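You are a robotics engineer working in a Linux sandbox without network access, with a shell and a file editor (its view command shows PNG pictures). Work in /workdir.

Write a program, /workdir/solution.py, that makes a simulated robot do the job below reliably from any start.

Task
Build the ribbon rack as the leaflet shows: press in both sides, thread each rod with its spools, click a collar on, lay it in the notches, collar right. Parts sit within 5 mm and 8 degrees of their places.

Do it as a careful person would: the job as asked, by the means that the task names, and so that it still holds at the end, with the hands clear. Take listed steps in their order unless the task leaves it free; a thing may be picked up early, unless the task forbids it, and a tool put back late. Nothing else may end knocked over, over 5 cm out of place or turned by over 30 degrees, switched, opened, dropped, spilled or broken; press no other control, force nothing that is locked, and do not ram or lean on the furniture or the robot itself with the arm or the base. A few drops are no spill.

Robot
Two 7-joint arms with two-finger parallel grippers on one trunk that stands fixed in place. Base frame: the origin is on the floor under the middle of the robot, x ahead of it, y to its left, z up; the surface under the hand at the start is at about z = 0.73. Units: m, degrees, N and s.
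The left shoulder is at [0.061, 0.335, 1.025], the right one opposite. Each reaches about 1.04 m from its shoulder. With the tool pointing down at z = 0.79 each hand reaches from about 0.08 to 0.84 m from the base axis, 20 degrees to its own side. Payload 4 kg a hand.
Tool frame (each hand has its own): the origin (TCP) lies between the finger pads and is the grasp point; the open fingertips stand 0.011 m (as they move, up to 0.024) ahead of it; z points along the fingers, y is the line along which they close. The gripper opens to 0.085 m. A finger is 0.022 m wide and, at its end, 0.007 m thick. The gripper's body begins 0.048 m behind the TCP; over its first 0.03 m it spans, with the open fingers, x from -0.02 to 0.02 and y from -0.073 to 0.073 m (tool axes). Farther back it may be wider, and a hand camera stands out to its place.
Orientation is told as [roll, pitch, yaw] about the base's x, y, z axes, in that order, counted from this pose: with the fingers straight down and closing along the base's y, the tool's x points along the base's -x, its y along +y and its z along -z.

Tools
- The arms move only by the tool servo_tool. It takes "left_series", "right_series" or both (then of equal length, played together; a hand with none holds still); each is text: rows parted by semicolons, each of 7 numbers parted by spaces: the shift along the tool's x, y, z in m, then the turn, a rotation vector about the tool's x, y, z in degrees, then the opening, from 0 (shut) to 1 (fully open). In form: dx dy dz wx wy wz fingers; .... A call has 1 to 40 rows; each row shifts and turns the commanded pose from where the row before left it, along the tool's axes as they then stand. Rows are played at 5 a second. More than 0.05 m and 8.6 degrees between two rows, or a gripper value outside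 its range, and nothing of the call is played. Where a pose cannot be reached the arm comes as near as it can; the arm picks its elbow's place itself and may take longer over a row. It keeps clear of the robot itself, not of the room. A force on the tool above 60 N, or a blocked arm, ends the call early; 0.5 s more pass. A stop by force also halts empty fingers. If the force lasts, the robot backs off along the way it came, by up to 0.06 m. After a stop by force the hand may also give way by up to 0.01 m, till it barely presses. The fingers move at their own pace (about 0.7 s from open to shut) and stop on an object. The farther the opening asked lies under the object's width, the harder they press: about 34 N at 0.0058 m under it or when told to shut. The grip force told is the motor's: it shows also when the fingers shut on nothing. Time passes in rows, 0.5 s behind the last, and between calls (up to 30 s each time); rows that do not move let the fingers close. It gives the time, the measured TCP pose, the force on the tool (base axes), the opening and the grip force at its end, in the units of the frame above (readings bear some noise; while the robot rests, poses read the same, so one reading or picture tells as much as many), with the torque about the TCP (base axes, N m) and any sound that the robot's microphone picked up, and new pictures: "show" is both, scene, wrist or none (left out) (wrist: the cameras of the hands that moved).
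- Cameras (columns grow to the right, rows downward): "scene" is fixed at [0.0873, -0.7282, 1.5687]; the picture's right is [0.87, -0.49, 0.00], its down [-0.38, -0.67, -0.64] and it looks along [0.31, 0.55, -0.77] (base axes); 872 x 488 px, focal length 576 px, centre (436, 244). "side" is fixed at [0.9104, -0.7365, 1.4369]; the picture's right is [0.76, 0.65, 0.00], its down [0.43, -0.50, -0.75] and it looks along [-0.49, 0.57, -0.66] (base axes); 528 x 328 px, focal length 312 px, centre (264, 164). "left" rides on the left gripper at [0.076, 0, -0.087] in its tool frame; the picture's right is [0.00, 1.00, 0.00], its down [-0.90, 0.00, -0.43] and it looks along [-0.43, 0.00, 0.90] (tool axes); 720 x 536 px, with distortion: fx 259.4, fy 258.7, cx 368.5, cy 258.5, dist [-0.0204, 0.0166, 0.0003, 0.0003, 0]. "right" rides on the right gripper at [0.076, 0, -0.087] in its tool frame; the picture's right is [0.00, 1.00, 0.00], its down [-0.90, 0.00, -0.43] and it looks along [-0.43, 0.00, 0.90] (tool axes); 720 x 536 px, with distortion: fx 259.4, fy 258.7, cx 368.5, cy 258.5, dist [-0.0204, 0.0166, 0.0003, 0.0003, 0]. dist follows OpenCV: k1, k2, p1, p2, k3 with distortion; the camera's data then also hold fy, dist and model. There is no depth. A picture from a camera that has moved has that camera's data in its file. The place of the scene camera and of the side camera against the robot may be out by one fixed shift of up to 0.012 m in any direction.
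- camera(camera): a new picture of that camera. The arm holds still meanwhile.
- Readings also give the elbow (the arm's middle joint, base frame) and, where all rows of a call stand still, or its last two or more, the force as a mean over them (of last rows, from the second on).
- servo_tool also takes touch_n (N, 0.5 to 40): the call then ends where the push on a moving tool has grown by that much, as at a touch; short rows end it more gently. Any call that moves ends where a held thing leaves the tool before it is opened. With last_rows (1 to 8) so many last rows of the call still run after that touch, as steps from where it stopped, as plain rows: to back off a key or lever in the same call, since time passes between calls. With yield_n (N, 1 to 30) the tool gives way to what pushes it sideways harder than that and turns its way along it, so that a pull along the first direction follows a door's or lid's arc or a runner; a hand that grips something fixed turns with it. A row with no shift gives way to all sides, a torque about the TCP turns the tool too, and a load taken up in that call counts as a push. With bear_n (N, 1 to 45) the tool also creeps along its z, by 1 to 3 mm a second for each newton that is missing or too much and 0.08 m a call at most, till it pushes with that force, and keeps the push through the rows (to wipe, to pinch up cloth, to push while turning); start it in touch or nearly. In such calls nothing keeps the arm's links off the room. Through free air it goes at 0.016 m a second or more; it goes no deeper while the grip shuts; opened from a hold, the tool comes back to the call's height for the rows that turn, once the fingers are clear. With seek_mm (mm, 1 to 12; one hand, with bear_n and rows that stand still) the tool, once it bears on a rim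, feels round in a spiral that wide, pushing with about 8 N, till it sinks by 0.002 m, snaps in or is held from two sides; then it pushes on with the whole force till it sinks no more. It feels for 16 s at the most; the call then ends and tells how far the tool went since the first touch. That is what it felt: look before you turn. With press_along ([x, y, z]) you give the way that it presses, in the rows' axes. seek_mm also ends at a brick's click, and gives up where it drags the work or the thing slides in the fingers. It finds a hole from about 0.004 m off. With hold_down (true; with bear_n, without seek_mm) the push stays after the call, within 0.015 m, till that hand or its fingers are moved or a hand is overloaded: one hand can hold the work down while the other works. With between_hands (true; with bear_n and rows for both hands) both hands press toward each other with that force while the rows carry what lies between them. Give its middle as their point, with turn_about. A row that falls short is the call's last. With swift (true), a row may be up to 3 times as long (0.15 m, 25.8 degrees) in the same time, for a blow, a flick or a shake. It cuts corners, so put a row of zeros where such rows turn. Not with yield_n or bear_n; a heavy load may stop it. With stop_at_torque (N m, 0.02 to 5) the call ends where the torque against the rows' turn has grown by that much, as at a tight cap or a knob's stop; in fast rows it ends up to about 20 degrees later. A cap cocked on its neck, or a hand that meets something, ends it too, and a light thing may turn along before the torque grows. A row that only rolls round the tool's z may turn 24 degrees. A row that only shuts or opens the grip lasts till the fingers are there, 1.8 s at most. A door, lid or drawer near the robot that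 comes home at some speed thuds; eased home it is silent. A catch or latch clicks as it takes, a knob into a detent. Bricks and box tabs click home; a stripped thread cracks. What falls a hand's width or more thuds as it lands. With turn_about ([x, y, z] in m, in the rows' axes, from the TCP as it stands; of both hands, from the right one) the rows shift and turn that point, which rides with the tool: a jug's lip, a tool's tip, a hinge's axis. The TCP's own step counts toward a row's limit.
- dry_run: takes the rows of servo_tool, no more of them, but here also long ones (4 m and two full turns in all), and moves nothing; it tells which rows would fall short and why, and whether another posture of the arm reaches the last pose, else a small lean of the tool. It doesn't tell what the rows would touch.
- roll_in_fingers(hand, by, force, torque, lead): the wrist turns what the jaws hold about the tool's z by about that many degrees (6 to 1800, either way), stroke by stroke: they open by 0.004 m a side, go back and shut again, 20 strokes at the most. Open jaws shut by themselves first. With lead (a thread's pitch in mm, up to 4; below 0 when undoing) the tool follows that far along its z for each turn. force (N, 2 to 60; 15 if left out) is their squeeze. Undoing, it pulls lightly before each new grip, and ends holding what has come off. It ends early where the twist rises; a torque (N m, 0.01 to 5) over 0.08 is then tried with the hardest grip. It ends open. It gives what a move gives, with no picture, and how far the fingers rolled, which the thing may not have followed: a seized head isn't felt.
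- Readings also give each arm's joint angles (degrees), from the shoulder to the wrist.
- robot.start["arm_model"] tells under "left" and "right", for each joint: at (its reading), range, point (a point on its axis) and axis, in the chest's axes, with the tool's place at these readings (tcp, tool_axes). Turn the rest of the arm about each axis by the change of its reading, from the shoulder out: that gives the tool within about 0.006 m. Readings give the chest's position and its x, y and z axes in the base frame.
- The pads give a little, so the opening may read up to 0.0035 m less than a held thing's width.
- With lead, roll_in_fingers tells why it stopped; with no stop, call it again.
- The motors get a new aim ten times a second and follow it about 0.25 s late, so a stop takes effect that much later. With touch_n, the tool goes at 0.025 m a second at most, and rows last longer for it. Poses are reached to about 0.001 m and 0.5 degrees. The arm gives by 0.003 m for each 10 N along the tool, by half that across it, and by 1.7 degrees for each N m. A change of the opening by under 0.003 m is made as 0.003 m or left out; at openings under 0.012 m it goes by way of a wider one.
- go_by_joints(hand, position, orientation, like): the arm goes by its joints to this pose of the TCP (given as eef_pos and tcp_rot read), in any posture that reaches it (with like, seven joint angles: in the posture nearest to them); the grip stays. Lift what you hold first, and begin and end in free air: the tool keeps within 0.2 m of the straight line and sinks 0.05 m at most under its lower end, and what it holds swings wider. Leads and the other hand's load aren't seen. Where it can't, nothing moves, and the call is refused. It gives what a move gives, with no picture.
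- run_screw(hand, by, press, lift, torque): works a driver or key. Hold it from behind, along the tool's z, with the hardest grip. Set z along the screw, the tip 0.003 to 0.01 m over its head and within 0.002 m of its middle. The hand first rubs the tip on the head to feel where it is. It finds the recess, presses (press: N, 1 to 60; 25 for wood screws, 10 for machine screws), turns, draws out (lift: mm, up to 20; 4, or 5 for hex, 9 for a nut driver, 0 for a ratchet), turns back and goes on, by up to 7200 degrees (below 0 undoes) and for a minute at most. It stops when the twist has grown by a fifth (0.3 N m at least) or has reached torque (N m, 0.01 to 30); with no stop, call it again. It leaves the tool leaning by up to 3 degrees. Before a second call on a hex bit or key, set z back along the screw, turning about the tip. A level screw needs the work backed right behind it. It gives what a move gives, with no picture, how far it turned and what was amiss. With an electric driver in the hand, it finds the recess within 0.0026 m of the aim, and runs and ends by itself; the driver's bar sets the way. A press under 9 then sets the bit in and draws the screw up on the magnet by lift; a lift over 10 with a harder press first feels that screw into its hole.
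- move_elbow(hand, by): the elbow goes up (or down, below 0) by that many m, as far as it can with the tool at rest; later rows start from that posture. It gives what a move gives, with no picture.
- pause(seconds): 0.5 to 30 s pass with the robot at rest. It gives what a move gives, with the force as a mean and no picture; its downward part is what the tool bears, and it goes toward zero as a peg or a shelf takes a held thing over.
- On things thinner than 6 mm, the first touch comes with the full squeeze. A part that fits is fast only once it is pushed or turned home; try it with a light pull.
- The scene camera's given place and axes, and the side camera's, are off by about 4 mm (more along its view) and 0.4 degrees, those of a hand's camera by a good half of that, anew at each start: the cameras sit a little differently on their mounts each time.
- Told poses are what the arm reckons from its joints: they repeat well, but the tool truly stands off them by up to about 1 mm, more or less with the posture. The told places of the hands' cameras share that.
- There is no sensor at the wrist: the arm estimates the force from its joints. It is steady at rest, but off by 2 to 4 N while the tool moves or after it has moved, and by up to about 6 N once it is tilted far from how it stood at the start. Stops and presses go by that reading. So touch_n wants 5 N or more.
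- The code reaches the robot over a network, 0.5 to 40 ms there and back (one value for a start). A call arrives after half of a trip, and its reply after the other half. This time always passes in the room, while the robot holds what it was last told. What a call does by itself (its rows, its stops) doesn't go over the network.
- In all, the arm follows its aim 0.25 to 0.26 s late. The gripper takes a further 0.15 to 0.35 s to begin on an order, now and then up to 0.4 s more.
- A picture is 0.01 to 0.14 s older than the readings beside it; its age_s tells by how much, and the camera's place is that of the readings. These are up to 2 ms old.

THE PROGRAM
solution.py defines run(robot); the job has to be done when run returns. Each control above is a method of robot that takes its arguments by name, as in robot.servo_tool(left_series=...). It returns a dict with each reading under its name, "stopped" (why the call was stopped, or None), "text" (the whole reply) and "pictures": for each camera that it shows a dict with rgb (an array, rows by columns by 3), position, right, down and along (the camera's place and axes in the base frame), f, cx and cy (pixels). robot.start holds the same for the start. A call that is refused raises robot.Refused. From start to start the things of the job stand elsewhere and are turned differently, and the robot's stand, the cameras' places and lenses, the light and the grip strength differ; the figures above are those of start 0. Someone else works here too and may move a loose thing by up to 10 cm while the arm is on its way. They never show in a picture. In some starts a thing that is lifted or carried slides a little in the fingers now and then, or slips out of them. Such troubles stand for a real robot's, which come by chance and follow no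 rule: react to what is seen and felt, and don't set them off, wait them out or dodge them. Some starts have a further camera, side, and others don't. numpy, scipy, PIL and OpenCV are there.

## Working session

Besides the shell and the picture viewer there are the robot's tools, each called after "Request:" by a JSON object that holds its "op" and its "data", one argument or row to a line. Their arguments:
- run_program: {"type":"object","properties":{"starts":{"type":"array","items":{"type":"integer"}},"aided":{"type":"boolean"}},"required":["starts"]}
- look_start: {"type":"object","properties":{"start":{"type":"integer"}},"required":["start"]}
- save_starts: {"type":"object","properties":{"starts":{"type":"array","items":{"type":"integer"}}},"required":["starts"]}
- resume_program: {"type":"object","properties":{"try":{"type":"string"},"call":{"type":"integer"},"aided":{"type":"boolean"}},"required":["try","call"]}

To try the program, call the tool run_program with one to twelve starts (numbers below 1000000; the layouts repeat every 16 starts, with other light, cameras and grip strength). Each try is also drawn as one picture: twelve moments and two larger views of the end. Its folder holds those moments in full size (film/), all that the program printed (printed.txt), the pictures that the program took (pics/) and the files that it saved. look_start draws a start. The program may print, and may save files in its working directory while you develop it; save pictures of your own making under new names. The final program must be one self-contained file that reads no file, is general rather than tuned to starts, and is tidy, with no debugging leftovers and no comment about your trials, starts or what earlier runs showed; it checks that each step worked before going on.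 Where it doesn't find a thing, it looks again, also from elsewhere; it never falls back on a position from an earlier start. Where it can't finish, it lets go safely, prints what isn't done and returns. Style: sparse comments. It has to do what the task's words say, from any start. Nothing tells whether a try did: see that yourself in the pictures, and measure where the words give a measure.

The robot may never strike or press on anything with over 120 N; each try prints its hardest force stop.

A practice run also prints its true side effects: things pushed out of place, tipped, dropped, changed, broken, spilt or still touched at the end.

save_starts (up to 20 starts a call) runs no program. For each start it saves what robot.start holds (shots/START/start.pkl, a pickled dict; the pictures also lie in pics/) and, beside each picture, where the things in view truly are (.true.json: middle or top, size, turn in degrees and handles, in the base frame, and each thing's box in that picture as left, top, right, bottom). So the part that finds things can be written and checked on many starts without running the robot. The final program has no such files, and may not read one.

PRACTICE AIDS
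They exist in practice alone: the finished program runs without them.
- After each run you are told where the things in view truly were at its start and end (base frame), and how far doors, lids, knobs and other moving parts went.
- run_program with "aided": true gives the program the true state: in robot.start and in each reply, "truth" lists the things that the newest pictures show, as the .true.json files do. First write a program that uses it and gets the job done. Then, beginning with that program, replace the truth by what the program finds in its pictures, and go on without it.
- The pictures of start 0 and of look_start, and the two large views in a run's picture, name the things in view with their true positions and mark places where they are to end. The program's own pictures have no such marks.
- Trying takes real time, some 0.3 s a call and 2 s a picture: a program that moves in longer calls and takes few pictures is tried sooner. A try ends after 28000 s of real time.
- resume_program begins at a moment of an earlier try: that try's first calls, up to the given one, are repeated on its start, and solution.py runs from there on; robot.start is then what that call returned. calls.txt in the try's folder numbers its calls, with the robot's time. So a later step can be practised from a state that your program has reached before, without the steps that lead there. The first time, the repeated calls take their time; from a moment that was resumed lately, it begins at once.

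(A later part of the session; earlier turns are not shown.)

```bash
cd /workdir && cat runs/053_start150/log.txt | cut -c1-220 | tail -100; cat runs/053_start150/calls.txt | tail -80 | cut -c1-200
```

```text
 246.3 PRESS_SIDE left
 247.5   shot 0 right bias [ 0.5  0.4 -0.5] j [ 24.  63. -14.  40. -18.  72.  34.]
 247.5   fit base 97/107 moved [0.6 1.3 0.1] tilt 0.0
 247.5   measure az179 tilt7 cam+0.1 hold [-0.4 -0.1  0.1] [-0.  -0.3 -0.1] gap 10.0 supports 23/62 23/55 27/46 31/52 32/56 24/55 97/107
 250.0      right [26.3 63.  99.3] F [-1.6  0.3  0.2] gap 10.0 
 252.1      right [25.6 62.8 88.3] F [-1.7 -1.2  0.2] gap 10.0 
 253.4      right [25.6 63.  84.4] F [-1.6 -0.4  1.8] gap 10.0 
 253.4   lower None
 254.5      right [25.8 63.  84.3] F [-2.  -0.9  5.6] gap 10.0 
 255.6      right [26.3 62.9 84.4] F [-2.6 -1.3  8. ] gap 10.0 
 256.7      right [26.8 63.  84. ] F [-3.3 -1.7  9.8] gap 10.0 
 257.8      right [26.7 63.1 83.9] F [-4.2 -2.8 12.9] gap 10.0 
 258.9      right [26.7 63.  83.9] F [-5.6 -2.4 15. ] gap 10.0 
 260.0      right [26.7 63.1 83.9] F [-7.5 -3.2 18.6] gap 10.0 
 261.1      right [26.8 63.2 83.8] F [-8.8 -3.9 20.9] gap 10.0 
 262.2      right [26.8 63.3 83.8] F [-11.2  -5.2  24.5] gap 10.0 
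 263.4      right [27.1 63.4 83.6] F [-12.5  -5.9  26.8] gap 10.0 
 264.5      right [26.9 63.7 83. ] F [-12.6  -6.   29.7] gap 10.0 
 265.6      right [27.9 63.6 80.8] F [-11.6  -5.4  28.8] gap 10.0 
 266.7      right [28.4 63.6 79.3] F [-11.1  -4.8  29.9] gap 10.0 
 267.8      right [29.1 63.3 76.6] F [-8.9 -5.1 29.5] gap 10.0 
 269.1      right [29.2 63.3 76.7] F [-2.3 -1.9 14.7] gap 10.0 
 270.2      right [29.2 63.1 76.7] F [ 0.7 -0.4  7.5] gap 10.0 
 271.3      right [28.7 62.9 76.7] F [-0.2  0.1  5.5] gap 10.0 
 271.3   press False
 274.9   shot 1 right bias [ 0.7  0.1 -0.6] j [ 26.  64. -13.  34. -17.  76.  34.]
 274.9   fit side 56/90 moved [-0.5 -0.1 -0.1] tilt 0.0
 281.3      right [-15.2  63.3 116.3] F [-1.4  0.4  1.3] gap 0.0 
 282.4      right [-15.   62.6 114. ] F [-1.9 -0.6  1.6] gap 0.0 
 283.5      right [-15.   63.1 114.2] F [-2.7 -0.5  4.7] gap 0.0 
 284.6      right [-14.8  64.  114.1] F [-4.  -1.   7.2] gap 0.0 
 285.8      right [-14.8  64.5 114. ] F [-4.8 -0.9 10.8] gap 0.0 
 286.9      right [-14.5  64.9 114.1] F [-5.7 -0.7 13.4] gap 0.0 
 288.0      right [-14.8  65.8 113.7] F [-6.3 -0.6 16.8] gap 0.0 
 289.1      right [-14.7  66.3 113.8] F [-8.  -1.3 18.8] gap 0.0 
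 290.2      right [-14.5  66.7 113.7] F [-9.2 -1.5 22.2] gap 0.0 
 291.3      right [-13.3  64.8 113.1] F [-10.   -5.   23.7] gap 0.0  heard: snap
 292.6      right [-12.9  64.2 113. ] F [-3.8 -1.6 10.9] gap 0.0 
 293.7      right [-12.9  64.2 113. ] F [-2.  -0.4  5.9] gap 0.0 
 294.8      right [-13.7  63.4 113.1] F [-0.3 -0.6  2.3] gap 0.0 
 294.8   press True
 296.3   shot 2 right bias [ 0.3  0.3 -0.5] j [ 28.  55. -12.  50. -17.  68.  39.]
 296.3   fit base 86/178 moved [ 0.1  0.5 -0.3] tilt 0.0
 296.3 PRESS_SIDE right
 296.3   TAKE side [   4.2 -174.8   48.3] 0.04 right az174 tilt0 cam+0.0 in part [22. -0. 76.] open 26
 298.9   shot 3 right bias [ 0.2  0.4 -0.3] j [  4.  57. -16.  48. -14.  76.  16.]
 298.9   fit side 79/122 moved [ 0.   1.4 -0.1] tilt 0.0
 310.0   shot 4 right bias [ 0.1  0.1 -0.5] j [ 17.  64. -13.  37. -12.  80.  25.]
 310.0   fit base 80/173 moved [-0.  -0.1 -0.1] tilt 0.0
 310.0   measure az215 tilt0 cam+0.0 hold [-0.4 -0.1 -0.1] [-0.1  0.1 -0.1] gap 10.0 supports 25/58 29/59 24/48 31/45 33/46 24/45 80/173
 312.5      right [ 27.5 -60.   98.9] F [-1.2  0.   2.1] gap 10.0 
 314.6      right [ 27.4 -59.6  87.6] F [-1.6  0.1  0.3] gap 10.0 
 315.9      right [ 27.8 -59.3  84.1] F [-0.7 -1.   2. ] gap 10.0 
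 315.9   lower None
 317.0      right [ 27.7 -59.1  84.1] F [-2.  -0.2  5.9] gap 10.0 
 318.1      right [ 27.7 -59.   84.1] F [-2.5 -0.7  8.1] gap 10.0 
 319.2      right [ 28.2 -59.   83.6] F [-3.  -1.4 10.7] gap 10.0 
 320.3      right [ 28.2 -59.   83.6] F [-5.7 -2.1 14.1] gap 10.0 
 321.4      right [ 28.2 -58.9  83.6] F [-7.1 -2.7 16.8] gap 10.0 
 322.5      right [ 28.2 -58.8  83.6] F [-9.2 -3.4 20.6] gap 10.0 
 323.6      right [ 28.2 -58.9  83.5] F [-9.6 -3.  22.6] gap 10.0 
 324.7      right [ 28.2 -58.8  83.4] F [-11.3  -3.6  26.3] gap 10.0 
 325.9      right [ 28.5 -58.8  82.8] F [-10.3  -4.3  27.4] gap 10.0 
 327.0      right [ 28.5 -59.4  80.4] F [-12.1  -5.1  28.3] gap 10.0  heard: snap
 328.3      right [ 28.6 -59.4  80.3] F [-6.8 -3.1 13.1] gap 10.0 
 329.4      right [ 28.6 -59.4  80.4] F [-4.5 -2.3  7.4] gap 10.0 
 330.6      right [ 28.6 -59.4  80.4] F [-2.5 -1.8  3.8] gap 10.0 
 330.6   press True
 334.0   shot 5 right bias [ 0.4  0.2 -0.3] j [ 15.  62. -15.  37. -14.  82.  24.]
 334.0   fit base 80/282 moved [0.7 0.4 0.2] tilt 0.0
124 236.0 s servo_tool
125 238.3 s servo_tool
126 240.0 s servo_tool
127 242.1 s servo_tool
128 242.2 s dry_run
129 245.3 s servo_tool
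130 245.3 s camera
131 246.3 s pause
132 247.5 s servo_tool
133 247.5 s camera
134 250.0 s servo_tool
135 252.1 s servo_tool
136 253.4 s servo_tool
137 254.5 s servo_tool
138 255.6 s servo_tool
139 256.7 s servo_tool
140 257.8 s servo_tool
141 258.9 s servo_tool
142 260.0 s servo_tool
143 261.1 s servo_tool
144 262.2 s servo_tool
145 263.4 s servo_tool
146 264.5 s servo_tool
147 265.6 s servo_tool
148 266.7 s servo_tool
149 267.8 s servo_tool
150 269.1 s servo_tool
151 270.2 s servo_tool
152 271.3 s servo_tool
153 273.2 s servo_tool
154 274.9 s servo_tool
155 274.9 s camera
156 276.4 s servo_tool
157 276.4 s dry_run
158 277.9 s servo_tool
159 280.2 s servo_tool
160 281.3 s servo_tool
161 282.4 s servo_tool
162 283.5 s servo_tool
163 284.6 s servo_tool
164 285.8 s servo_tool
165 286.9 s servo_tool
166 288.0 s servo_tool
167 289.1 s servo_tool
168 290.2 s servo_tool
169 291.3 s servo_tool
170 292.6 s servo_tool
171 293.7 s servo_tool
172 294.8 s servo_tool
173 296.3 s servo_tool
174 296.3 s camera
175 296.4 s dry_run
176 298.9 s servo_tool
177 299.0 s camera
178 300.9 s servo_tool
179 303.4 s servo_tool
180 305.1 s servo_tool
181 307.3 s servo_tool
182 307.3 s dry_run
183 310.0 s servo_tool
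184 310.0 s camera
185 312.5 s servo_tool
186 314.6 s servo_tool
187 315.9 s servo_tool
188 317.0 s servo_tool
189 318.1 s servo_tool
190 319.2 s servo_tool
191 320.3 s servo_tool
192 321.4 s servo_tool
193 322.5 s servo_tool
194 323.6 s servo_tool
195 324.7 s servo_tool
196 325.9 s servo_tool
197 327.0 s servo_tool
198 328.3 s servo_tool
199 329.4 s servo_tool
200 330.6 s servo_tool
201 332.3 s servo_tool
202 334.0 s servo_tool
203 334.0 s camera
```

View /workdir/runs/053_start150/film.png

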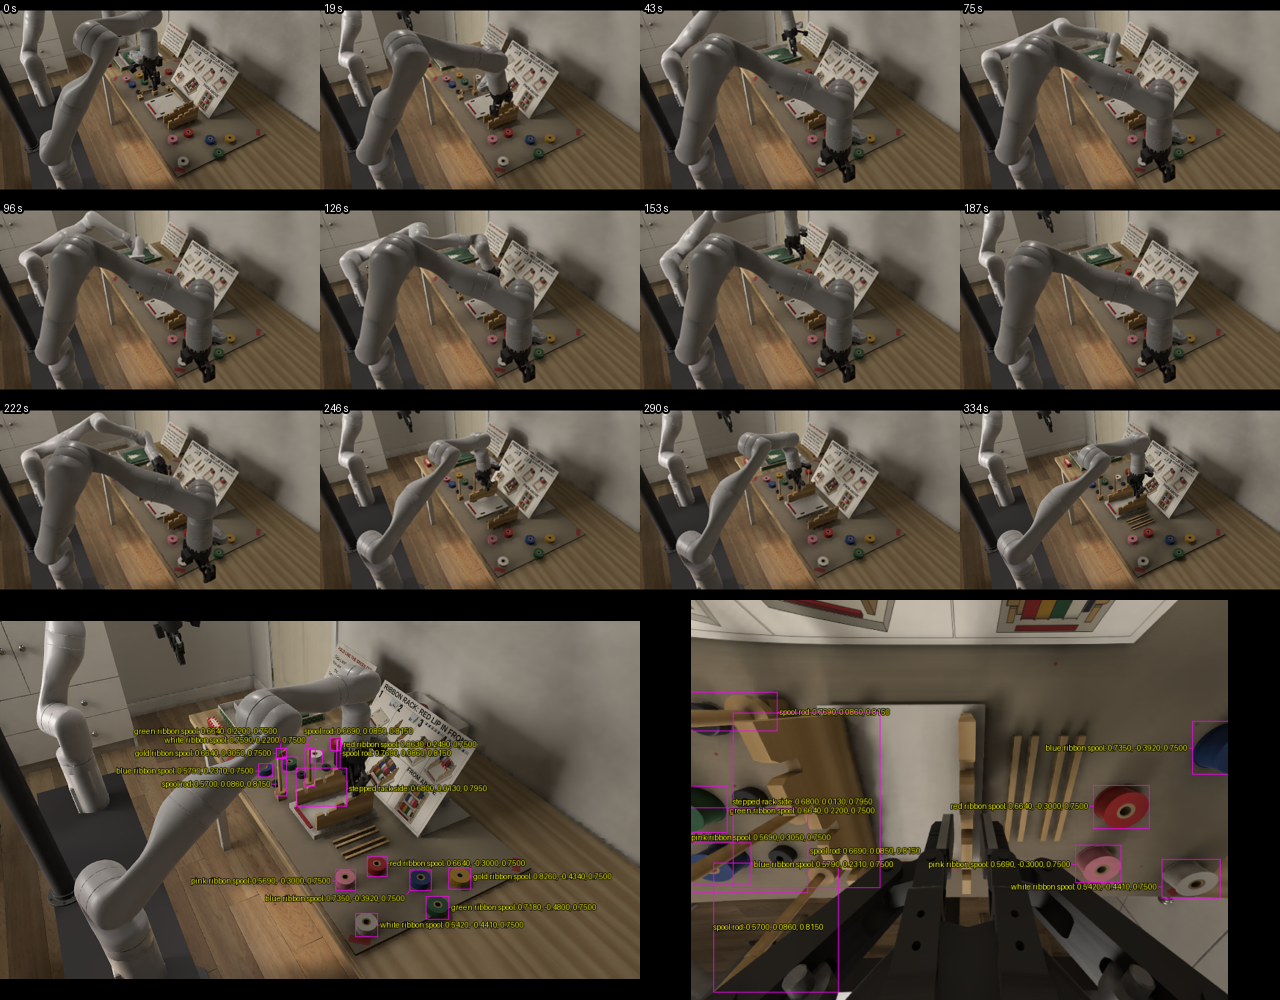

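```bash
cd /workdir && cat src/50_plan.py src/10_arm.py
```

```text
# ---------------------------------------------------------------- choosing grasps and ways

Grip = collections.namedtuple("Grip", "cost tool width depths")
Plan = collections.namedtuple("Plan", "cost arm part tool width opening goal direct", defaults=[False])
NO_PLAN = Plan(np.inf, None, None, None, 0, 0, None)
PLAY = 4 * MM
PADS = Pose(mm(0, 0, 12))


def cheapest(plans):
    return min([NO_PLAN, *plans], key=lambda plan: plan.cost)


def slack_gap(part, width):
    """The opening at which the fingers let go."""
    return width + (5 * MM if isinstance(part, Rod) and part.fastened else 2 * PLAY)


def face_grips():
    return [Grip(tilt / 30 + reverse, Pose(mm(22, 0, 70), leaning(180, tilt, not reverse)), 10 * MM, mm(6))
            for tilt in (0, 8, 16, 24) for reverse in (False, True)]


def edge_grips():
    """For a fallen side: across its high step, to stand it up; from top to bottom or by a tab, just to move it."""
    holds = [(abs(tilt - 45) / 50, Side.HIGH_STEP, z, tilt, 0, 61)
             for tilt, z in ((45, 87), (45, 90), (30, 86), (30, 89), (60, 90), (60, 93), (72, 94))]
    holds += [(0.3, -18, 45.5, 90, 90, 71), (1, -89, 37.5, 90, 90, 55), (3, 49.75, -3.5, 90, 0, 49.5)]
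    depths = mm(*range(12, 24))
    return [Grip(cost, Pose(mm(x, 0, z), leaning(face, tilt, on_top) @ about(UP, roll)), width * MM, depths)
            for cost, x, z, tilt, roll, width in holds for face in (90, 270) for on_top in (False, True)]


def grips(part):
    """Ways to hold the part: the tool in its frame, and how far its axis may lie ahead of the TCP."""
    def grip(cost, height, tilt, camera_on_top, width, *depths):
        return Grip(cost, Pose(mm(0, 0, height), leaning(180, tilt, camera_on_top)), width * MM, mm(*depths))

    if isinstance(part, Side):
        return face_grips() if part.upright else edge_grips()
    if isinstance(part, Spool):
        return [grip(abs(tilt - 38) / 40, 7, tilt, True, 50, *range(4, 15)) for tilt in (38, 30, 46, 58, 70)]
    if isinstance(part, Collar):
        return [grip(abs(tilt - 15) / 40, 6, tilt, True, 30, *range(6, 19)) for tilt in (15, 5, 25, 35, 50, 65)]
    if part.fastened:
        usual = [grip(abs(tilt - 60) / 30 + on_top / 2 + (depth - 12) / 10, 70, tilt, on_top, 50, depth, 16)
                 for tilt in (60, 70, 80, 88) for on_top in (False, True) for depth in (12, 16)]
        holds = [(3, height, tilt, 50) for height in (40, 54, 70, 86, 100) for tilt in (55, 72, 90, 108, 125)]
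        holds += [(5, 126, tilt, 30) for tilt in (35, 43, 50, 70)]
        holds += [(5, 14, tilt, 34) for tilt in (110, 130, 140, 150)]
        return usual + [grip(cost, height, tilt, on_top, width, 16, 18, 20) for cost, height, tilt, width in holds
                        for on_top in (False, True) if angle(part.pose.axis, UP) > 10]
    shaft = itertools.product((42, 52, 64, 76, 88, 102, 116, 132), (40, 55, 70, 82, 100))
    flange = itertools.product([22], (55, 70, 85, 100, 115))
    return [grip(abs(height - 70) / 100 + abs(tilt - 55) / 100 + on_top * 0.3, height, tilt, on_top,
                 2 * Rod.radius_at(height), 8, 12, 15, 17, 19, 20, 21, 21.7)
            for height, tilt in [*shaft, *flange, (4, 96), (6, 110), (8, 125)] for on_top in (False, True)]


def rolled(part, pose):
    """The poses that look the same as this one for the part."""
    if isinstance(part, Side):
        return [pose]
    level = np.degrees(np.arctan2(pose.R[2, 1], pose.R[2, 0])) if abs(pose.axis[2]) < 0.98 else 0
    return [pose @ spun(UP, level + roll) for roll in range(0, 360, 6 if isinstance(part, Rod) else 10)]


def centred(part, hold, grasp):
    """The part's pose in the tool frame once the fingers have squared it and drawn the grasp point to their middle."""
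    if isinstance(part, Side):
        across = np.abs(hold.R[1]).argmax()
        pivot = hold.local(PADS.p)
        pivot[across] = grasp[across]
        pivot, spin = hold @ pivot, swing(hold.R[:, across], LEFT * np.sign(hold.R[1, across]))
    else:
        pivot, spin = hold @ (hold.local(PADS.p) * UP), swing(hold.axis, hold.axis * [1, 0, 1])
    return Pose(pivot * [1, 0, 1] + spin @ (hold.p - pivot), spin @ hold.R)


def way_in(tool):
    """The most upward direction along which the open fingers pass what lies between them."""
    return unit(UP - tool.R[2, 1] * tool.R[:, 1])


def rate(scene, arm, tools, gaps, obstacles, rise):
    """The cost of working at each tool pose, coming from above; endless where it cannot be done."""
    strain = np.maximum(arm.strain(tools), arm.strain([tool.shifted(rise * UP) for tool in tools]) - 0.15)
    slopes = np.array([tool.R[2] for tool in tools])
    costs = np.where((strain < 0.9) & (slopes[:, 2] < -0.02), strain ** 2 + 0.6 * np.abs(slopes[:, 1]), np.inf)
    able = np.flatnonzero(np.isfinite(costs))
    if len(able):
        beads = np.vstack([hand_beads(round(gap / MM)) for gap in gaps])
        poses = [tools[i].shifted(rise * by) for i in able for by in (0 * UP, 0.3 * UP, UP, 0.6 * way_in(tools[i]))]
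        room = clearance(poses, beads, obstacles, 14 * MM).reshape(-1, 4).min(1)
        over_table = clearance(poses[::4], beads, [TABLE.at(scene.kit)]) > 0.5 * MM
        costs[able] += np.where(over_table & (room > 0.5 * MM), 2.5 * (1 - room / (14 * MM)) ** 3, np.inf)
    for failed in arm.shunned:
        costs += [0.7 * (norm(tool.twist_to(failed) * [1, 1, 1, 0.1, 0.1, 0.1]) < 0.05) for tool in tools]
    return costs


def plan_release(scene, arm, part, start, hold, width, goals):
    """The best (cost, tool pose, goal's index) to let go of the part at one of the goals, given as (cost, pose)."""
    best, obstacles = (np.inf, None, None), scene.obstacles(part)
    for index, (cost, goal) in enumerate(goals):
        if cost < best[0]:
            tools = [pose @ hold.inv for pose in rolled(part, goal)]
            costs = cost + rate(scene, arm, tools, [slack_gap(part, width)], obstacles, 0.05) + arm.effort(start, tools)
            if costs.min() < best[0]:
                best = costs.min(), tools[costs.argmin()], index
    return best


def deepest(tools, grip, floor, part):
    """The tool poses drawn back as far as the hand needs to clear the floor and the rest of the part."""
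    beads = hand_beads(round(grip.width / MM))
    poses = [tool.advanced(-depth) for tool in tools for depth in grip.depths]
    fits = clearance(poses, beads[beads[:, 2] > 12 * MM], floor, 3 * MM).reshape(len(tools), -1) > 1.5 * MM
    fits &= clearance(poses[:len(grip.depths)], hand_beads(round((grip.width + 2 * PLAY) / MM)), part.solids) > 2 * MM
    return [tool.advanced(-grip.depths[fit.argmax()]) for tool, fit in zip(tools, fits) if fit.any()]


def plan_grasp(scene, arm, part, goals):
    """The best grasp from which the part can be brought to a goal."""
    ways = [part.pose]
    if isinstance(part, Ring):
        ways = [way for way in (part.pose, part.pose @ spun(AHEAD, 180)) if way.axis[2] > -0.5]
    best, obstacles = NO_PLAN, scene.obstacles(part)
    floor = [TABLE.at(scene.kit)] + (scene.base.solids[:1] if isinstance(part, Ring) else obstacles)
    for grip, way in itertools.product(sorted(grips(part), key=lambda grip: grip.cost), ways):
        tools = [pose @ grip.tool for pose in rolled(part, way)] if grip.cost < best.cost else []
        steepest = 0.6 if grip.cost < 3 else 0.72
        tools = [tool for tool in tools if abs(tool.R[2, 1]) < steepest and tool.axis[2] < -0.02]
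        tools = tools and deepest(tools, grip, floor, part)
        for cost, opening in ((grip.cost, grip.width + 4 * PLAY), (grip.cost + 0.4, grip.width + 2 * PLAY)):
            if not tools:
                break
            opening = min(opening, FULL_GAP)
            shallow = np.maximum(norm(np.array([tool.p for tool in tools]) - way @ grip.tool.p) - 16 * MM, 0)
            costs = cost + 80 * shallow + rate(scene, arm, tools, [opening, grip.width], obstacles, 0.06)
            if costs.min() < best.cost:
                tool = tools[costs.argmin()]
                further, _, chosen = plan_release(scene, arm, part, tool, tool.inv @ way, grip.width, goals)
                if costs.min() + further < best.cost:
                    best = Plan(costs.min() + further, arm, part, tool, grip.width, opening, goals[chosen][1])
    return best


def slides(scene, part):
    """The shifts that the part has room for along its floor; a rod only lengthwise, since it would roll."""
    ways = circle(1, 0, 8)[0] @ scene.kit.R.T
    if isinstance(part, Rod):
        ways = np.outer([1, -1], unit(part.pose.axis * [1, 1, 0]))
    obstacles = scene.obstacles(part) + [solid.at(scene.kit) for solid in BRINKS]
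    for way in ways:
        shifts = np.outer(np.arange(0, 0.125, 0.005), way)
        room = clearance([part.pose.shifted(shift) for shift in shifts], part.beads, obstacles)
        free = shifts[np.minimum.accumulate(room) > min(room[0], 0) - 1.5 * MM]
        yield from free[3:][::-5]


def plan_push(scene, arm, part, slide):
    """The best (cost, tool pose) from which the shut fingers can push the part along."""
    tips = hand_beads(0)[hand_beads(0)[:, 2] > 8 * MM]
    top = np.max((part.pose @ part.beads[:, :3])[:, 2] + part.beads[:, 3])
    tools = []
    for azimuth, tilt, roll in itertools.product(range(0, 360, 30), (0, 15, 30), (0, 90, 180, 270)):
        tool = Pose([*part.centre[:2], top - 6 * MM], leaning(azimuth, tilt) @ about(UP, roll))
        tool = tool.advanced(-fingertip(0) - 4 * MM * tilt / 30)
        nearing = [tool.shifted(-back * unit(slide)) for back in np.arange(0.13, 0, -2 * MM)]
        tools.append(nearing[np.argmax(clearance(nearing, tips, part.solids, 2 * MM) < 2 * MM) - 1])
    costs = sum(rate(scene, arm, [tool.shifted(share * slide) for tool in tools], [0], scene.obstacles(part), 0.05)
                for share in (0, 0.5, 1))
    return costs.min(), tools[costs.argmin()]


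def free_spots(scene, part, count):
    """Goals with much room round them: on the mat or, for a side, on the base."""
    rest, yaws = part.rests[0]
    floors = [(scene.kit, np.arange(-140, 130, 15), np.arange(-430, 390, 15))]
    if isinstance(part, Side):
        floors.append((scene.base.pose, np.arange(-15, 31, 15), np.arange(-45, 46, 15)))
    poses, room = [], []
    for floor, xs, ys in floors:
        obstacles = scene.obstacles(part) + [solid.at(scene.kit) for solid in BRINKS]
        obstacles = [solid for solid in obstacles if floor is scene.kit or solid.distance(floor @ mm(0, 0, -5)) > 0]
        here = [floor @ Pose(mm(x, y, 0), about(UP, yaw)) @ rest for x in xs for y in ys for yaw in yaws]
        poses, room = poses + here, np.r_[room, clearance(here, part.beads, obstacles, 0.05)]
    centres, axes = np.array([pose @ part.CENTRE for pose in poses]), np.array([pose.axis for pose in poses])
    costs = 10 * (0.05 - room) + 2 * np.maximum(1 - room / 0.012, 0) + 100 * (room < 2 * MM)
    ranks, spots = costs + 0.2 * norm(centres - scene.kit.p), []
    for _ in range(count):
        best = ranks.argmin()
        spots.append((costs[best], poses[best]))
        ranks += 3 * np.maximum(1 - norm(centres - centres[best]) / 0.06, 0) * (angle(axes, axes[best]) < 80)
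    return spots


def way_out(arm, obstacles, rise):
    """The lift, straight or a little aslant, that leaves most room for the hand and its load."""
    slants = np.vstack([np.zeros(3), circle(8 * MM, 0, 8)[0]])
    poses = [arm.pose.shifted(slant * min(1, lift / 0.016) + lift * UP)
             for slant in slants for lift in mm(8, 16, 25, 35, 50)]
    room = clearance(poses, arm.beads(), obstacles, 3 * MM).reshape(len(slants), -1)
    socketed = clearance([arm.pose], arm.beads(), obstacles)[0] < -4 * MM
    slant = slants[0 if socketed else np.argmax(room.min(1) + room.mean(1) - 0.15 * norm(slants))]
    return [arm.pose.shifted(slant + lift * UP) for lift in (0.016, rise)]


def route(arm, goal, bulge, beads, obstacles):
    """The way to the goal, as low as the things in between allow: straight, or bulging as the joints would go.
    Midway the tool comes upright if that spares the arm."""
    start, margin = arm.pose, 18 * MM
    turning = np.abs(arm.postures([goal])[0] - arm.joints)[4:].max()
    count = 3 + int(max(norm(goal.p - start.p) / 0.025, turning / 8))
    path = [Pose(p + bulge * (pose.p - p) * [1, 1, 0], pose.R)
            for p, pose in zip(np.linspace(start.p, goal.p, count), arm.sweep(goal, count))]
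    arch = np.sin(np.linspace(0, np.pi, count))
    righting = [np.r_[0, 0, 0, share * turn_of(swing(pose.axis, -UP))] for pose, share in zip(path, arch)]
    paths = [[pose.nudged(upright * twist) for pose, twist in zip(path, righting)] for upright in (0, 0.5, 1)]
    path = min(paths, key=lambda path: max(arm.strain(path).max(), 0.9))
    lifts = np.arange(0, 0.32, 0.015)
    lifted = [arm.drawn_in(pose.shifted(lift * UP)) for pose in path for lift in lifts]
    blocked = clearance(lifted, beads, obstacles, margin).reshape(count, -1) < margin
    heights = np.array([pose.p[2] for pose in path]) + (blocked * (lifts + 0.015)).max(1)
    heights = ndimage.maximum_filter1d(heights, 3) if blocked.any() else heights
    heights = np.minimum(np.maximum.accumulate(heights), np.maximum.accumulate(heights[::-1])[::-1])
    return [arm.drawn_in(pose.shifted((height - pose.p[2]) * UP)) for pose, height in zip(path, heights)] + [goal]


def viewpoint(arm, eye, target, obstacles):
    """A tool pose that brings the camera to the eye, or near it, looking at the target."""
    options = []
    for pull, aim, roll in itertools.product((0, 0.04, 0.08, 0.14), (-0.18, 0, -0.36), range(0, 360, 15)):
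        at = eye + pull * unit((arm.shoulder - eye) * [1, 1, 0])
        R = swing(-UP, target - at) @ about(UP, roll) @ TOOL_DOWN @ swing(vec(aim, 0, 1), UP)
        cost = 8 * pull + abs(aim + 0.18) + 0.1 * norm(turn_of(R @ arm.pose.R.T)) + 0.1 * norm(turn_of(R @ TOOL_DOWN))
        options.append((cost, Pose(at - R @ CAMERA_ON_TOOL, R)))
    costs, tools = zip(*options)
    strain = arm.strain(tools)
    tight = clearance(tools, hand_beads(85), obstacles) < 0.025
    return tools[np.argmin(costs + strain ** 2 + 10 * (strain > 0.85) + 100 * tight)]


# ---------------------------------------------------------------- one arm

def turns(angles):
    """Turns about z, y and z in a row, for an array of such triples."""
    return Rotation.from_euler("ZYZ", angles, degrees=True).as_matrix()


def resample(path, step, degrees):
    """Poses along the path, at most so far apart, easing in and out."""
    twists = [a.twist_to(b) for a, b in zip(path, path[1:])]
    ends = np.cumsum([0] + [max(norm(t[:3]) / step, np.degrees(norm(t[3:])) / degrees, 1e-6) for t in twists])
    pace = np.ones(int(np.ceil(ends[-1] + 0.99)) if ends[-1] > 0.5 else 1)
    pace[[0, -1]] = 0.5
    poses = []
    for s in np.cumsum(pace) / pace.sum() * ends[-1]:
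        i = min(np.searchsorted(ends, s) - 1, len(twists) - 1)
        poses.append(path[i].nudged(twists[i] * (s - ends[i]) / (ends[i + 1] - ends[i])))
    return poses


def camera_pose(picture):
    axes = np.transpose([picture[key] for key in ("right", "down", "along")])
    return Pose(picture["position"], Rotation.from_matrix(axes).as_matrix())


class Arm:
    MOUNT_SPREAD = 3, 0.5

    def __init__(self, robot, name):
        self.robot, self.name, self.reading = robot, name, robot.start
        self.opening = min(self.gap, FULL_GAP)
        self.bias = np.zeros(6)
        self.lens = Pose(CAMERA_ON_TOOL, self.pose.R.T @ camera_pose(robot.start["pictures"][name]).R)
        self.mount = HERE
        self.held = self.hold = self.width = None
        self.heard, self.shunned = "", []
        model = robot.start["arm_model"][name]
        chest = Pose(robot.start["chest position"], np.transpose(robot.start["chest axes"]))
        points, axes = chest @ model["point"], np.array(model["axis"]) @ chest.R.T
        self.shoulder = points[1]
        links = np.diff([points[1], points[3], points[5], chest @ model["tcp"]], axis=0)
        self.lengths = norm(links)
        self.signs = np.sign([axes[0] @ UP, 1, 1, 1, axes[4] @ links[1], 1, axes[6] @ links[2]])

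    def read(self, what):
        return np.array(self.reading[f"{self.name}_{what}"], float)

    @property
    def pose(self):
        axes = Rotation.from_euler("xyz", self.read("tcp_rot"), degrees=True).as_matrix()
        return Pose(self.read("eef_pos"), axes @ TOOL_DOWN).nudged(self.bias)

    @property
    def gap(self):
        return float(self.read("finger_gap"))

    @property
    def force(self):
        return self.read("contact_force")

    @property
    def joints(self):
        return self.read("joint angles") * self.signs

    @property
    def is_contorted(self):
        """Whether the shoulder is bent the wrong way round, which leaves it little room to turn."""
        return self.joints[1] < -12

    def wrists(self, tools):
        """Where the wrist is at these poses, seen from the shoulder."""
        return np.array([tool.p - self.lengths[2] * tool.axis for tool in tools]) - self.shoulder

    def postures(self, tools):
        """Joint angles that reach these poses with the elbow up."""
        R, wrist = np.array([tool.R for tool in tools]), self.wrists(tools)
        upper, fore, _ = self.lengths
        elbow = np.arccos(np.clip((norm(wrist) ** 2 - upper ** 2 - fore ** 2) / (2 * upper * fore), -1, 1))
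        lift = np.arctan2(norm(wrist[:, :2]), wrist[:, 2])
        lift -= np.arctan2(fore * np.sin(elbow), upper + fore * np.cos(elbow))
        heading, lift, elbow = np.degrees([np.arctan2(wrist[:, 1], wrist[:, 0]), lift, elbow])
        M = turns(np.c_[heading, lift + elbow, 0 * lift]).transpose(0, 2, 1) @ R
        twist, roll = np.arctan2(M[:, 1, 2], M[:, 0, 2]), np.arctan2(-M[:, 2, 1], M[:, 2, 0])
        bend = np.arccos(np.clip(M[:, 2, 2], -1, 1))
        return np.c_[heading, lift, 0 * lift, elbow, np.degrees([twist, bend, roll]).T]

    def strain(self, tools):
        """0 for poses that come easily, above 1 for those out of reach or too near the other arm."""
        _, lift, _, elbow, twist, bend, roll = self.postures(tools).T
        apart = norm(self.wrists(tools)[:, :2] + self.shoulder[:2] * [0, 2])
        across = -np.sign(self.shoulder[1]) * np.array([tool.p[1] for tool in tools])
        return np.max([(30 - lift) / 22, (45 - elbow) / 27, (elbow - 120) / 22, (np.abs(twist) - 100) / 60,
                       (bend - 90) / 22, (25 - bend) / 30, (np.abs(roll) - 125) / 40, (0.34 - apart) / 0.12,
                       (across - 0.25) / 0.22, 0 * lift], axis=0)

    def effort(self, start, tools):
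        """The cost of turning the wrist from the start to each of these poses."""
        return 0.001 * np.abs(self.postures(tools) - self.postures([start]))[:, 4:].sum(1)

    def drawn_in(self, tool):
        """The pose, drawn toward the shoulder as far as it takes to keep the elbow bent."""
        wrist = self.wrists([tool])[0]
        limit = np.sqrt(max((0.99 * self.lengths[:2].sum()) ** 2 - wrist[2] ** 2, 0))
        return tool.shifted(min(limit - norm(wrist[:2]), 0) * unit(wrist * [1, 1, 0]))

    def sweep(self, goal, count):
        """The tool's poses if all joints turned evenly from here to the goal."""
        joints = self.joints
        for i in (1, 5):
            if joints[i] < 0:
                joints[i - 1:i + 2] = (joints[i - 1:i + 2] * [1, -1, 1] + [360, 180, 360]) % 360 - 180
        q = np.linspace(joints, self.postures([goal])[0], count)
        upper = turns(q[:, :3])
        fore = upper @ turns(q[:, 2:5] * [0, 1, 0])
        hand = fore @ turns(q[:, 4:] + [0, 0, 180])
        poses = list(map(Pose, self.shoulder + np.stack([upper, fore, hand], -1)[:, :, 2] @ self.lengths, hand))
        errors = np.linspace(poses[0].twist_to(self.pose), poses[-1].twist_to(goal), count)
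        return [pose.nudged(error) for pose, error in zip(poses, errors)]

    def rows(self, start, poses):
        rows = [[*a.local(b.p), *np.degrees(turn_of(a.R.T @ b.R)), self.opening / FULL_GAP]
                for a, b in zip([start] + poses, poses)]
        return {f"{self.name}_series": ";".join(" ".join(f"{value:.5f}" for value in row) for row in rows)}

    def note(self, reading):
        self.reading = reading
        self.heard += "".join(text for text in reading["text"].splitlines() if text.startswith("heard"))
        return reading["stopped"]

    def play(self, poses, **options):
        """Returns why the rows were stopped, if they were."""
        start = self.pose
        for i in range(0, len(poses), 40):
            stopped = self.note(self.robot.servo_tool(**self.rows(start, poses[i:i + 40]), **options))
            if stopped:
                return stopped
            start = poses[i:i + 40][-1]

    def reaches(self, path):
        poses = resample([self.pose] + path, 0.08, 20)
        reply = self.robot.dry_run(**self.rows(self.pose, poses[::-1][::1 + len(poses) // 40][::-1]))
        return "would fall short" not in reply["text"]

    def move(self, *path, speed=0.2, **options):
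        poses = resample([self.pose, *path], speed / 5, 6.5 if self.held else 8)
        return self.play(poses + poses[-1:] * 2, **options)

    def shift(self, by, speed=0.1, **options):
        return self.move(self.pose.shifted(by), speed=speed, **options)

    def swing_to(self, target):
        orientation = Rotation.from_matrix(target.R @ TOOL_DOWN).as_euler("xyz", degrees=True)
        like = self.postures([target])[0] * self.signs
        try:
            return self.note(self.robot.go_by_joints(hand=self.name, position=target.p.tolist(),
                                                     orientation=orientation.tolist(), like=like.tolist()))
        except self.robot.Refused as refusal:
            return str(refusal)

    def set_fingers(self, opening):
        self.opening = float(np.clip(opening, 0, FULL_GAP))
        self.play([self.pose] * 3)

    def beads(self, *gaps):
        """The hand as it is, and at these other gaps, with its load."""
        beads = [hand_beads(gap) for gap in {round(gap / MM) for gap in (self.gap, *gaps)}]
        return np.vstack(beads + [solid.at(self.hold).beads() for solid in (self.held.shape if self.held else [])])
```

```bash
cd /workdir && cat src/20_parts.py
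```

```text
# ---------------------------------------------------------------- the kit's parts

def joined(pieces):
    return tuple(np.vstack(column) for column in zip(*pieces))


def loop(corners, spacing):
    corners = mm(*corners)
    return [line(a, b, spacing * MM) for a, b in zip(corners, np.roll(corners, -1, axis=0))]


def rectangle(x, y, z, spacing):
    return loop([(x[0], y[0], z), (x[1], y[0], z), (x[1], y[1], z), (x[0], y[1], z)], spacing)


def prism(profile, half):
    """The edges of a board with this profile in x and z, without those it stands on."""
    faces = [edge for y in (-half, half) for edge in loop([(x, y, z) for x, z in profile], 7)[:-1]]
    return faces + [line(mm(x, -half, z), mm(x, half, z), 3.3 * MM) for x, z in profile[1:-1]]


def hoop(radius, height, density=1):
    return circle(radius * MM, height * MM, int(density * (10 + 1.2 * radius)))


def flanks(eye, radius, low, high):
    """The two lines that bound a cylinder round z as seen from the eye."""
    share = radius * MM / max(norm(eye[:2]), 1e-6)
    if share > 0.7:
        return []
    toward = unit(eye * [1, 1, 0])
    feet = [radius * MM * (share * toward + side * np.sqrt(1 - share ** 2) * np.cross(UP, toward)) for side in (-1, 1)]
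    return [line(foot + low * MM * UP, foot + high * MM * UP, 3.5 * MM) for foot in feet]


def end_arc(eye, radius, height, outward):
    """The half of a rounded end's rim that stands against the background."""
    points, tangents = hoop(radius, height)
    keep = points[:, :2] @ eye[:2] * outward * (eye[2] - height * MM) < 0
    return points[keep], tangents[keep]


class Part:
    """Its pose is None while its place is not known; `sure` is the share of its outline that a picture must show.
    Probes are (point in mm, colour, weight): that colour shows there or, with a weight below 0, does not."""
    CENTRE = mm(0, 0, 0)
    sure = 0.45
    shape = []
    marks = []
    last_seen = None

    def __init__(self, pose=None):
        self.pose = pose

    def __str__(self):
        return type(self).__name__.lower()

    def lose(self):
        self.last_seen, self.pose = self.centre, None

    @property
    def solids(self):
        return [solid.at(self.pose) for solid in self.shape] if self.pose else []

    @property
    def beads(self):
        """Balls that fill it, in its own frame."""
        beads = np.vstack([solid.beads() for solid in self.shape])
        return beads[beads[:, 3] > 0]

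    @property
    def centre(self):
        return self.pose @ self.CENTRE

    def edges(self, eye):
        return self.marks

    def own_outline(self, eye):
        points, tangents = joined(self.edges(eye))
        seen = np.ones(len(points), bool)
        for solid in self.shape:
            seen &= ~solid.hides(eye, points, -0.25 * MM)
        return points[seen], tangents[seen]

    def outline(self, eye):
        """Points on the edges that the eye sees of this part, and the edges' directions."""
        points, tangents = self.own_outline(self.pose.local(eye))
        return self.pose @ points, tangents @ self.pose.R.T


class Side(Part):
    """Origin under its middle, level with the ends of the tabs; the high end is toward +x."""
    HIGH_STEP, PUSH_POINT = 61.5, mm(-19, 0, 81)
    STEPS = [(-62, -92, -31, 65), (0, -31, 31, 81), (62, 31, 92, 97)]
    shape = [box((-92, 92), (-5, 5), (10, 47))] + [box(x, (-5, 5), (0, 10)) for x in ((-75, -47), (25, 74.5))] + [
        box(x, (-5, 5), (46, z)) for notch, start, end, top in STEPS
        for x, z in (((start, notch - 6), top), ((notch + 6, end), top), ((start, end), top - 18))]
    profile = [(-92, 10)] + [corner for notch, start, end, top in STEPS for corner in (
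        (start, top), (notch - 8.4, top), (notch - 5.4, top - 5), (notch - 5.4, top - 18), (notch + 5.4, top - 18),
        (notch + 5.4, top - 5), (notch + 8.4, top), (end, top))] + [(92, 10)]
    marks = prism(profile, 5)
    CENTRE = mm(0, 0, 48.5)
    probes = [((notch + x, 0, z), "wood", weight) for notch, _, _, top in STEPS for x in (-23, 0, 23)
              for z, weight in ((16, 1), (38, 1), (top - 6 - 18 * (x == 0), 1), (top + 10, -1), (-10, -1))]
    probes += [((x, 0, z), "wood", -1) for x, z in ((-102, 20), (-102, 55), (102, 20), (102, 55), (102, 90))]

    @property
    def upright(self):
        return angle(self.pose.axis, UP) < 15

    @property
    def rests(self):
        """On its tabs or, if it has fallen over, on the face that is down."""
        if not self.pose or self.upright:
            return [(HERE, range(-21, 22, 3))]
        face = np.sign(self.pose.R[2, 1])
        return [(Pose(mm(0, 48.5 * face, 5), about(AHEAD, 90 * face)), range(0, 360, 30))]


class Base(Part):
    """Origin in the middle of its top; the red lip is toward -x. Sides pressed into it count as part of it."""
    HEIGHT = 18
    SEATS = {"left": Pose(mm(3.75, 61.5, -10)), "right": Pose(mm(3.75, -61.5, -10))}
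    BOARD = [box((-104, 104), (-80, 80), (-HEIGHT, 0)), box((-102, -92), (-50, 50), (0, 5))]
    marks = rectangle((-104, 104), (-80, 80), 0, 9)
    marks += [edge for x in ((-71.5, -43), (28.5, 79)) for y in (-61.5, 61.5)
              for edge in rectangle(x, (y - 5.45, y + 5.45), 0, 4)]
    rests = [(Pose(mm(0, 0, HEIGHT)), range(-24, 25, 3))]

    def __init__(self, pose=None):
        super().__init__(pose)
        self.filled = []

    @property
    def shape(self):
        return self.BOARD + [solid.at(self.SEATS[place]) for place in self.filled for solid in Side.shape]

    def edges(self, eye):
        return self.marks + [(self.SEATS[place] @ points, tangents)
                             for place in self.filled for points, tangents in Side.marks]

    def seat(self, place):
        return self.pose @ self.SEATS[place]

    def notches(self, row):
        """Where a rod lies, collar to the right; row 0 is at the back."""
        x, _, _, top = Side.STEPS[2 - row]
        stub = self.SEATS["left"].p * [1, 0, 1] + mm(x, Rod.LENGTH / 2 - 0.5, top - 13.5)
        return self.pose @ Pose(stub, about(AHEAD, 90))


class Block(Part):
    """Holds a rod upright. Origin in the middle of its top."""
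    HEIGHT, DEPTH = 22, 18
    shape = [box((-14, 14), (-14, 14), (-HEIGHT, 0))]
    marks = rectangle((-14, 14), (-14, 14), 0, 4) + [hoop(5, 0)]

    @property
    def seat(self):
        return self.pose @ Pose(mm(0, 0, -self.DEPTH))


class Rails(Block):
    """Two strips that hold a side upright."""
    HEIGHT = DEPTH = 9
    shape = [box((-69, 69), (-13, 13), (-HEIGHT, 0))]
    marks = [edge for y in (-9.4, 9.4) for edge in rectangle((-69, 69), (y - 3.7, y + 3.7), 0, 6)]


class Leaflet(Part):
    """Origin in the middle of its lower edge, x to the right, y up the page; the marks are its view from above."""
    ROWS, CELLS = (97, 66, 35), (108.7, 120.4, 132.1, 143.8)
    shape = [box((-216, 216), (0, 312), (-120, 0))]
    marks = rectangle((85, 166), (9, 125), 0, 4)
    marks += [edge for y in ROWS for edge in rectangle((103, 149.5), (y - 12, y + 12), 0, 4)]


class Ring(Part):
    """A spool or a collar: origin in the middle, z along the bore."""
    RADIUS = HUB = BORE = HEIGHT = 0

    @property
    def rests(self):
        """Flat, propped on an edge, and on its rim."""
        middle = mm(0, 0, self.HEIGHT / 2)
        return [(Pose(middle), [0]), (Pose(middle, about(LEFT, 20)), range(0, 360, 30)),
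                (Pose(mm(0, 0, self.RADIUS), about(LEFT, 90)), range(0, 180, 10))]

    @property
    def probes(self):
        """With the near face at +z and x toward the eye."""
        r, h, spokes = self.RADIUS, self.HEIGHT / 2, circle(1, 0, 8)[0]
        inside = [*(0.75 * r * spokes + h * UP), *(0.9 * r * spokes[[-1, 0, 1]] - 0.5 * h * UP)]
        outside = [(r + 5) * spoke - np.sign(spoke[0].round(1)) * (h + 2) * UP for spoke in spokes]
        hub = [(self.HUB + self.BORE) / 2 * spoke + h * UP for spoke in spokes if self.HUB > self.BORE]
        kinds = (inside, self.colour, 1), (outside, self.colour, -1), (hub, "wood", 0.7)
        return [(point, colour, weight) for points, colour, weight in kinds for point in points]

    def girth(self):
        """Points round the body, and the normals there."""
        spokes = circle(1, 0, 24)[0]
        return spokes * self.RADIUS * MM, spokes

    def skin(self):
        """Points where its colour shows, and the normals there."""
        points = circle((self.RADIUS + self.HUB) / 2 * MM, 0, 16)[0]
        faces = [(points + self.HEIGHT / 2 * MM * face, np.tile(face, (16, 1))) for face in (UP, -UP)]
        return joined(faces + [self.girth()])

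    def bore_rim(self, eye, height):
        """The stretch of the bore's rim at one end that the eye sees against the opening at the other."""
        points, tangents = hoop(self.BORE, height, 1.5)
        beyond = points - (eye - points) * 2 * height * MM / (eye[2] - height * MM + 1e-9)
        keep = norm(beyond[:, :2]) < (self.BORE + 0.05) * MM
        return points[keep], tangents[keep]


class Spool(Ring):
    RADIUS, HUB, BORE, HEIGHT = 25, 10.5, 6.15, 22
    shape = [drum(RADIUS, -11, 11)]

    def __init__(self, colour):
        super().__init__()
        self.colour = colour

    def __str__(self):
        return f"{self.colour} spool"

    def edges(self, eye):
        near = np.copysign(self.HEIGHT / 2, eye[2])
        return [hoop(radius, near) for radius in (self.RADIUS, self.HUB, self.BORE)] + [hoop(self.RADIUS, -near)]

    def own_outline(self, eye):
        return joined([super().own_outline(eye), self.bore_rim(eye, -np.copysign(self.HEIGHT / 2, eye[2]))])


class Collar(Ring):
    RADIUS, HUB, BORE, HEIGHT = 15, 4.6, 4.6, 12
    shape = [drum(RADIUS, -6, 6)]
    colour = "black"

    def own_outline(self, eye):
        """Black on black does not show: only its silhouette, and the bore where the eye sees through it."""
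        near, pieces = np.copysign(self.HEIGHT / 2, eye[2]), flanks(eye, self.RADIUS, -6, 6)
        for height in (near, -near):
            points, tangents = hoop(self.RADIUS, height, 2)
            keep = (np.sum(unit(eye - points) * unit(points * [1, 1, 0]), 1) > 0) == (height != near)
            pieces += [(points[keep], tangents[keep]), self.bore_rim(eye, height)]
        return joined(pieces)


class Rod(Part):
    """Origin at the end of the stub, z toward the tip."""
    LENGTH, FLANGE = 145, 26
    CENTRE = mm(0, 0, LENGTH / 2)
    SECTIONS = [(4.5, 0, 18), (17, 18, FLANGE), (5.5, FLANGE, 115), (4.5, 115, 141), (2.5, 141, LENGTH)]

    def __init__(self, pose=None):
        super().__init__(pose)
        self.row, self.rings, self.fastened = None, [], False

    @property
    def sure(self):
        return 0.42 if self.rings else 0.52

    @classmethod
    def radius_at(cls, height):
        return next(radius for radius, _, high in cls.SECTIONS if height < high + 2)

    def level(self, index):
        """Where along the rod the ring with this index begins."""
        return self.FLANGE + sum(ring.HEIGHT for ring in self.rings[:index])

    def ring_pose(self, index, ring):
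        return self.pose @ Pose(mm(0, 0, self.level(index) + ring.HEIGHT / 2))

    @property
    def rests(self):
        if self.fastened:
            return [(Pose(mm(-self.LENGTH / 2, 0, Spool.RADIUS), about(LEFT, 90)), range(0, 360, 6))]
        return [(Pose(mm(-self.LENGTH / 2, 0, 19), about(LEFT, 95.8)), range(0, 360, 30))]

    @property
    def sections(self):
        return self.SECTIONS + [(ring.RADIUS, self.level(i), self.level(i + 1)) for i, ring in enumerate(self.rings)]

    @property
    def shape(self):
        return [drum(*section) for section in self.sections]

    @property
    def probes(self):
        """With x toward the eye: the spools' colours, or wood with none beside it."""
        if self.rings:
            return [(about(UP, around) @ vec(ring.RADIUS, 0, self.level(i) + along), ring.colour, 1)
                    for i, ring in enumerate(self.rings[:4]) for around in (-42, 0, 42) for along in (5, 17)]
        marks = [(0, z, 1) for z in range(3, 145, 10)] + [(-13, 22, 1.5), (13, 22, 1.5), (0, 152, -2), (0, -7, -0.5)]
        marks += [(y, z, -0.8) for z in range(50, 145, 22) for y in (-9, 9)]
        return [((0, y, z), "wood", weight) for y, z, weight in marks]

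    @property
    def tip(self):
        return self.pose @ mm(0, 0, self.LENGTH)

    def edges(self, eye):
        rims = [hoop(radius, z) for radius, low, high in self.sections if radius > 6 for z in (low, high)]
        ends = [end_arc(eye, 3.9, 0, -1), end_arc(eye, 2.5, self.LENGTH, 1)]
        if angle(eye - mm(0, 0, self.LENGTH), UP) > 116:
            ends.append(end_arc(eye, 4.5, 141, 1))
        return rims + ends + sum((flanks(eye, *section) for section in self.sections if section[0] > 3), [])


class Pads(Part):
    """The edges of the fully open finger pads, in the tool frame."""
    marks = [line(mm(*a) * [1, side, 1], mm(*b) * [1, side, 1], 1.5 * MM) for side in (-1, 1) for a, b in (
        ((-10.5, 42.6, -25), (-10.5, 42.6, 5)), ((-6, 42.6, 10.2), (7, 42.6, 10.2)),
        ((11.5, 43.7, -26), (11.5, 43.7, 4)), ((11.5, 49.3, -26), (11.5, 49.3, 5)),
        ((11.5, 44, -27.6), (11.5, 49, -27.6)), ((11.5, 42.5, 7.1), (11.5, 48, 7.1)))]
```

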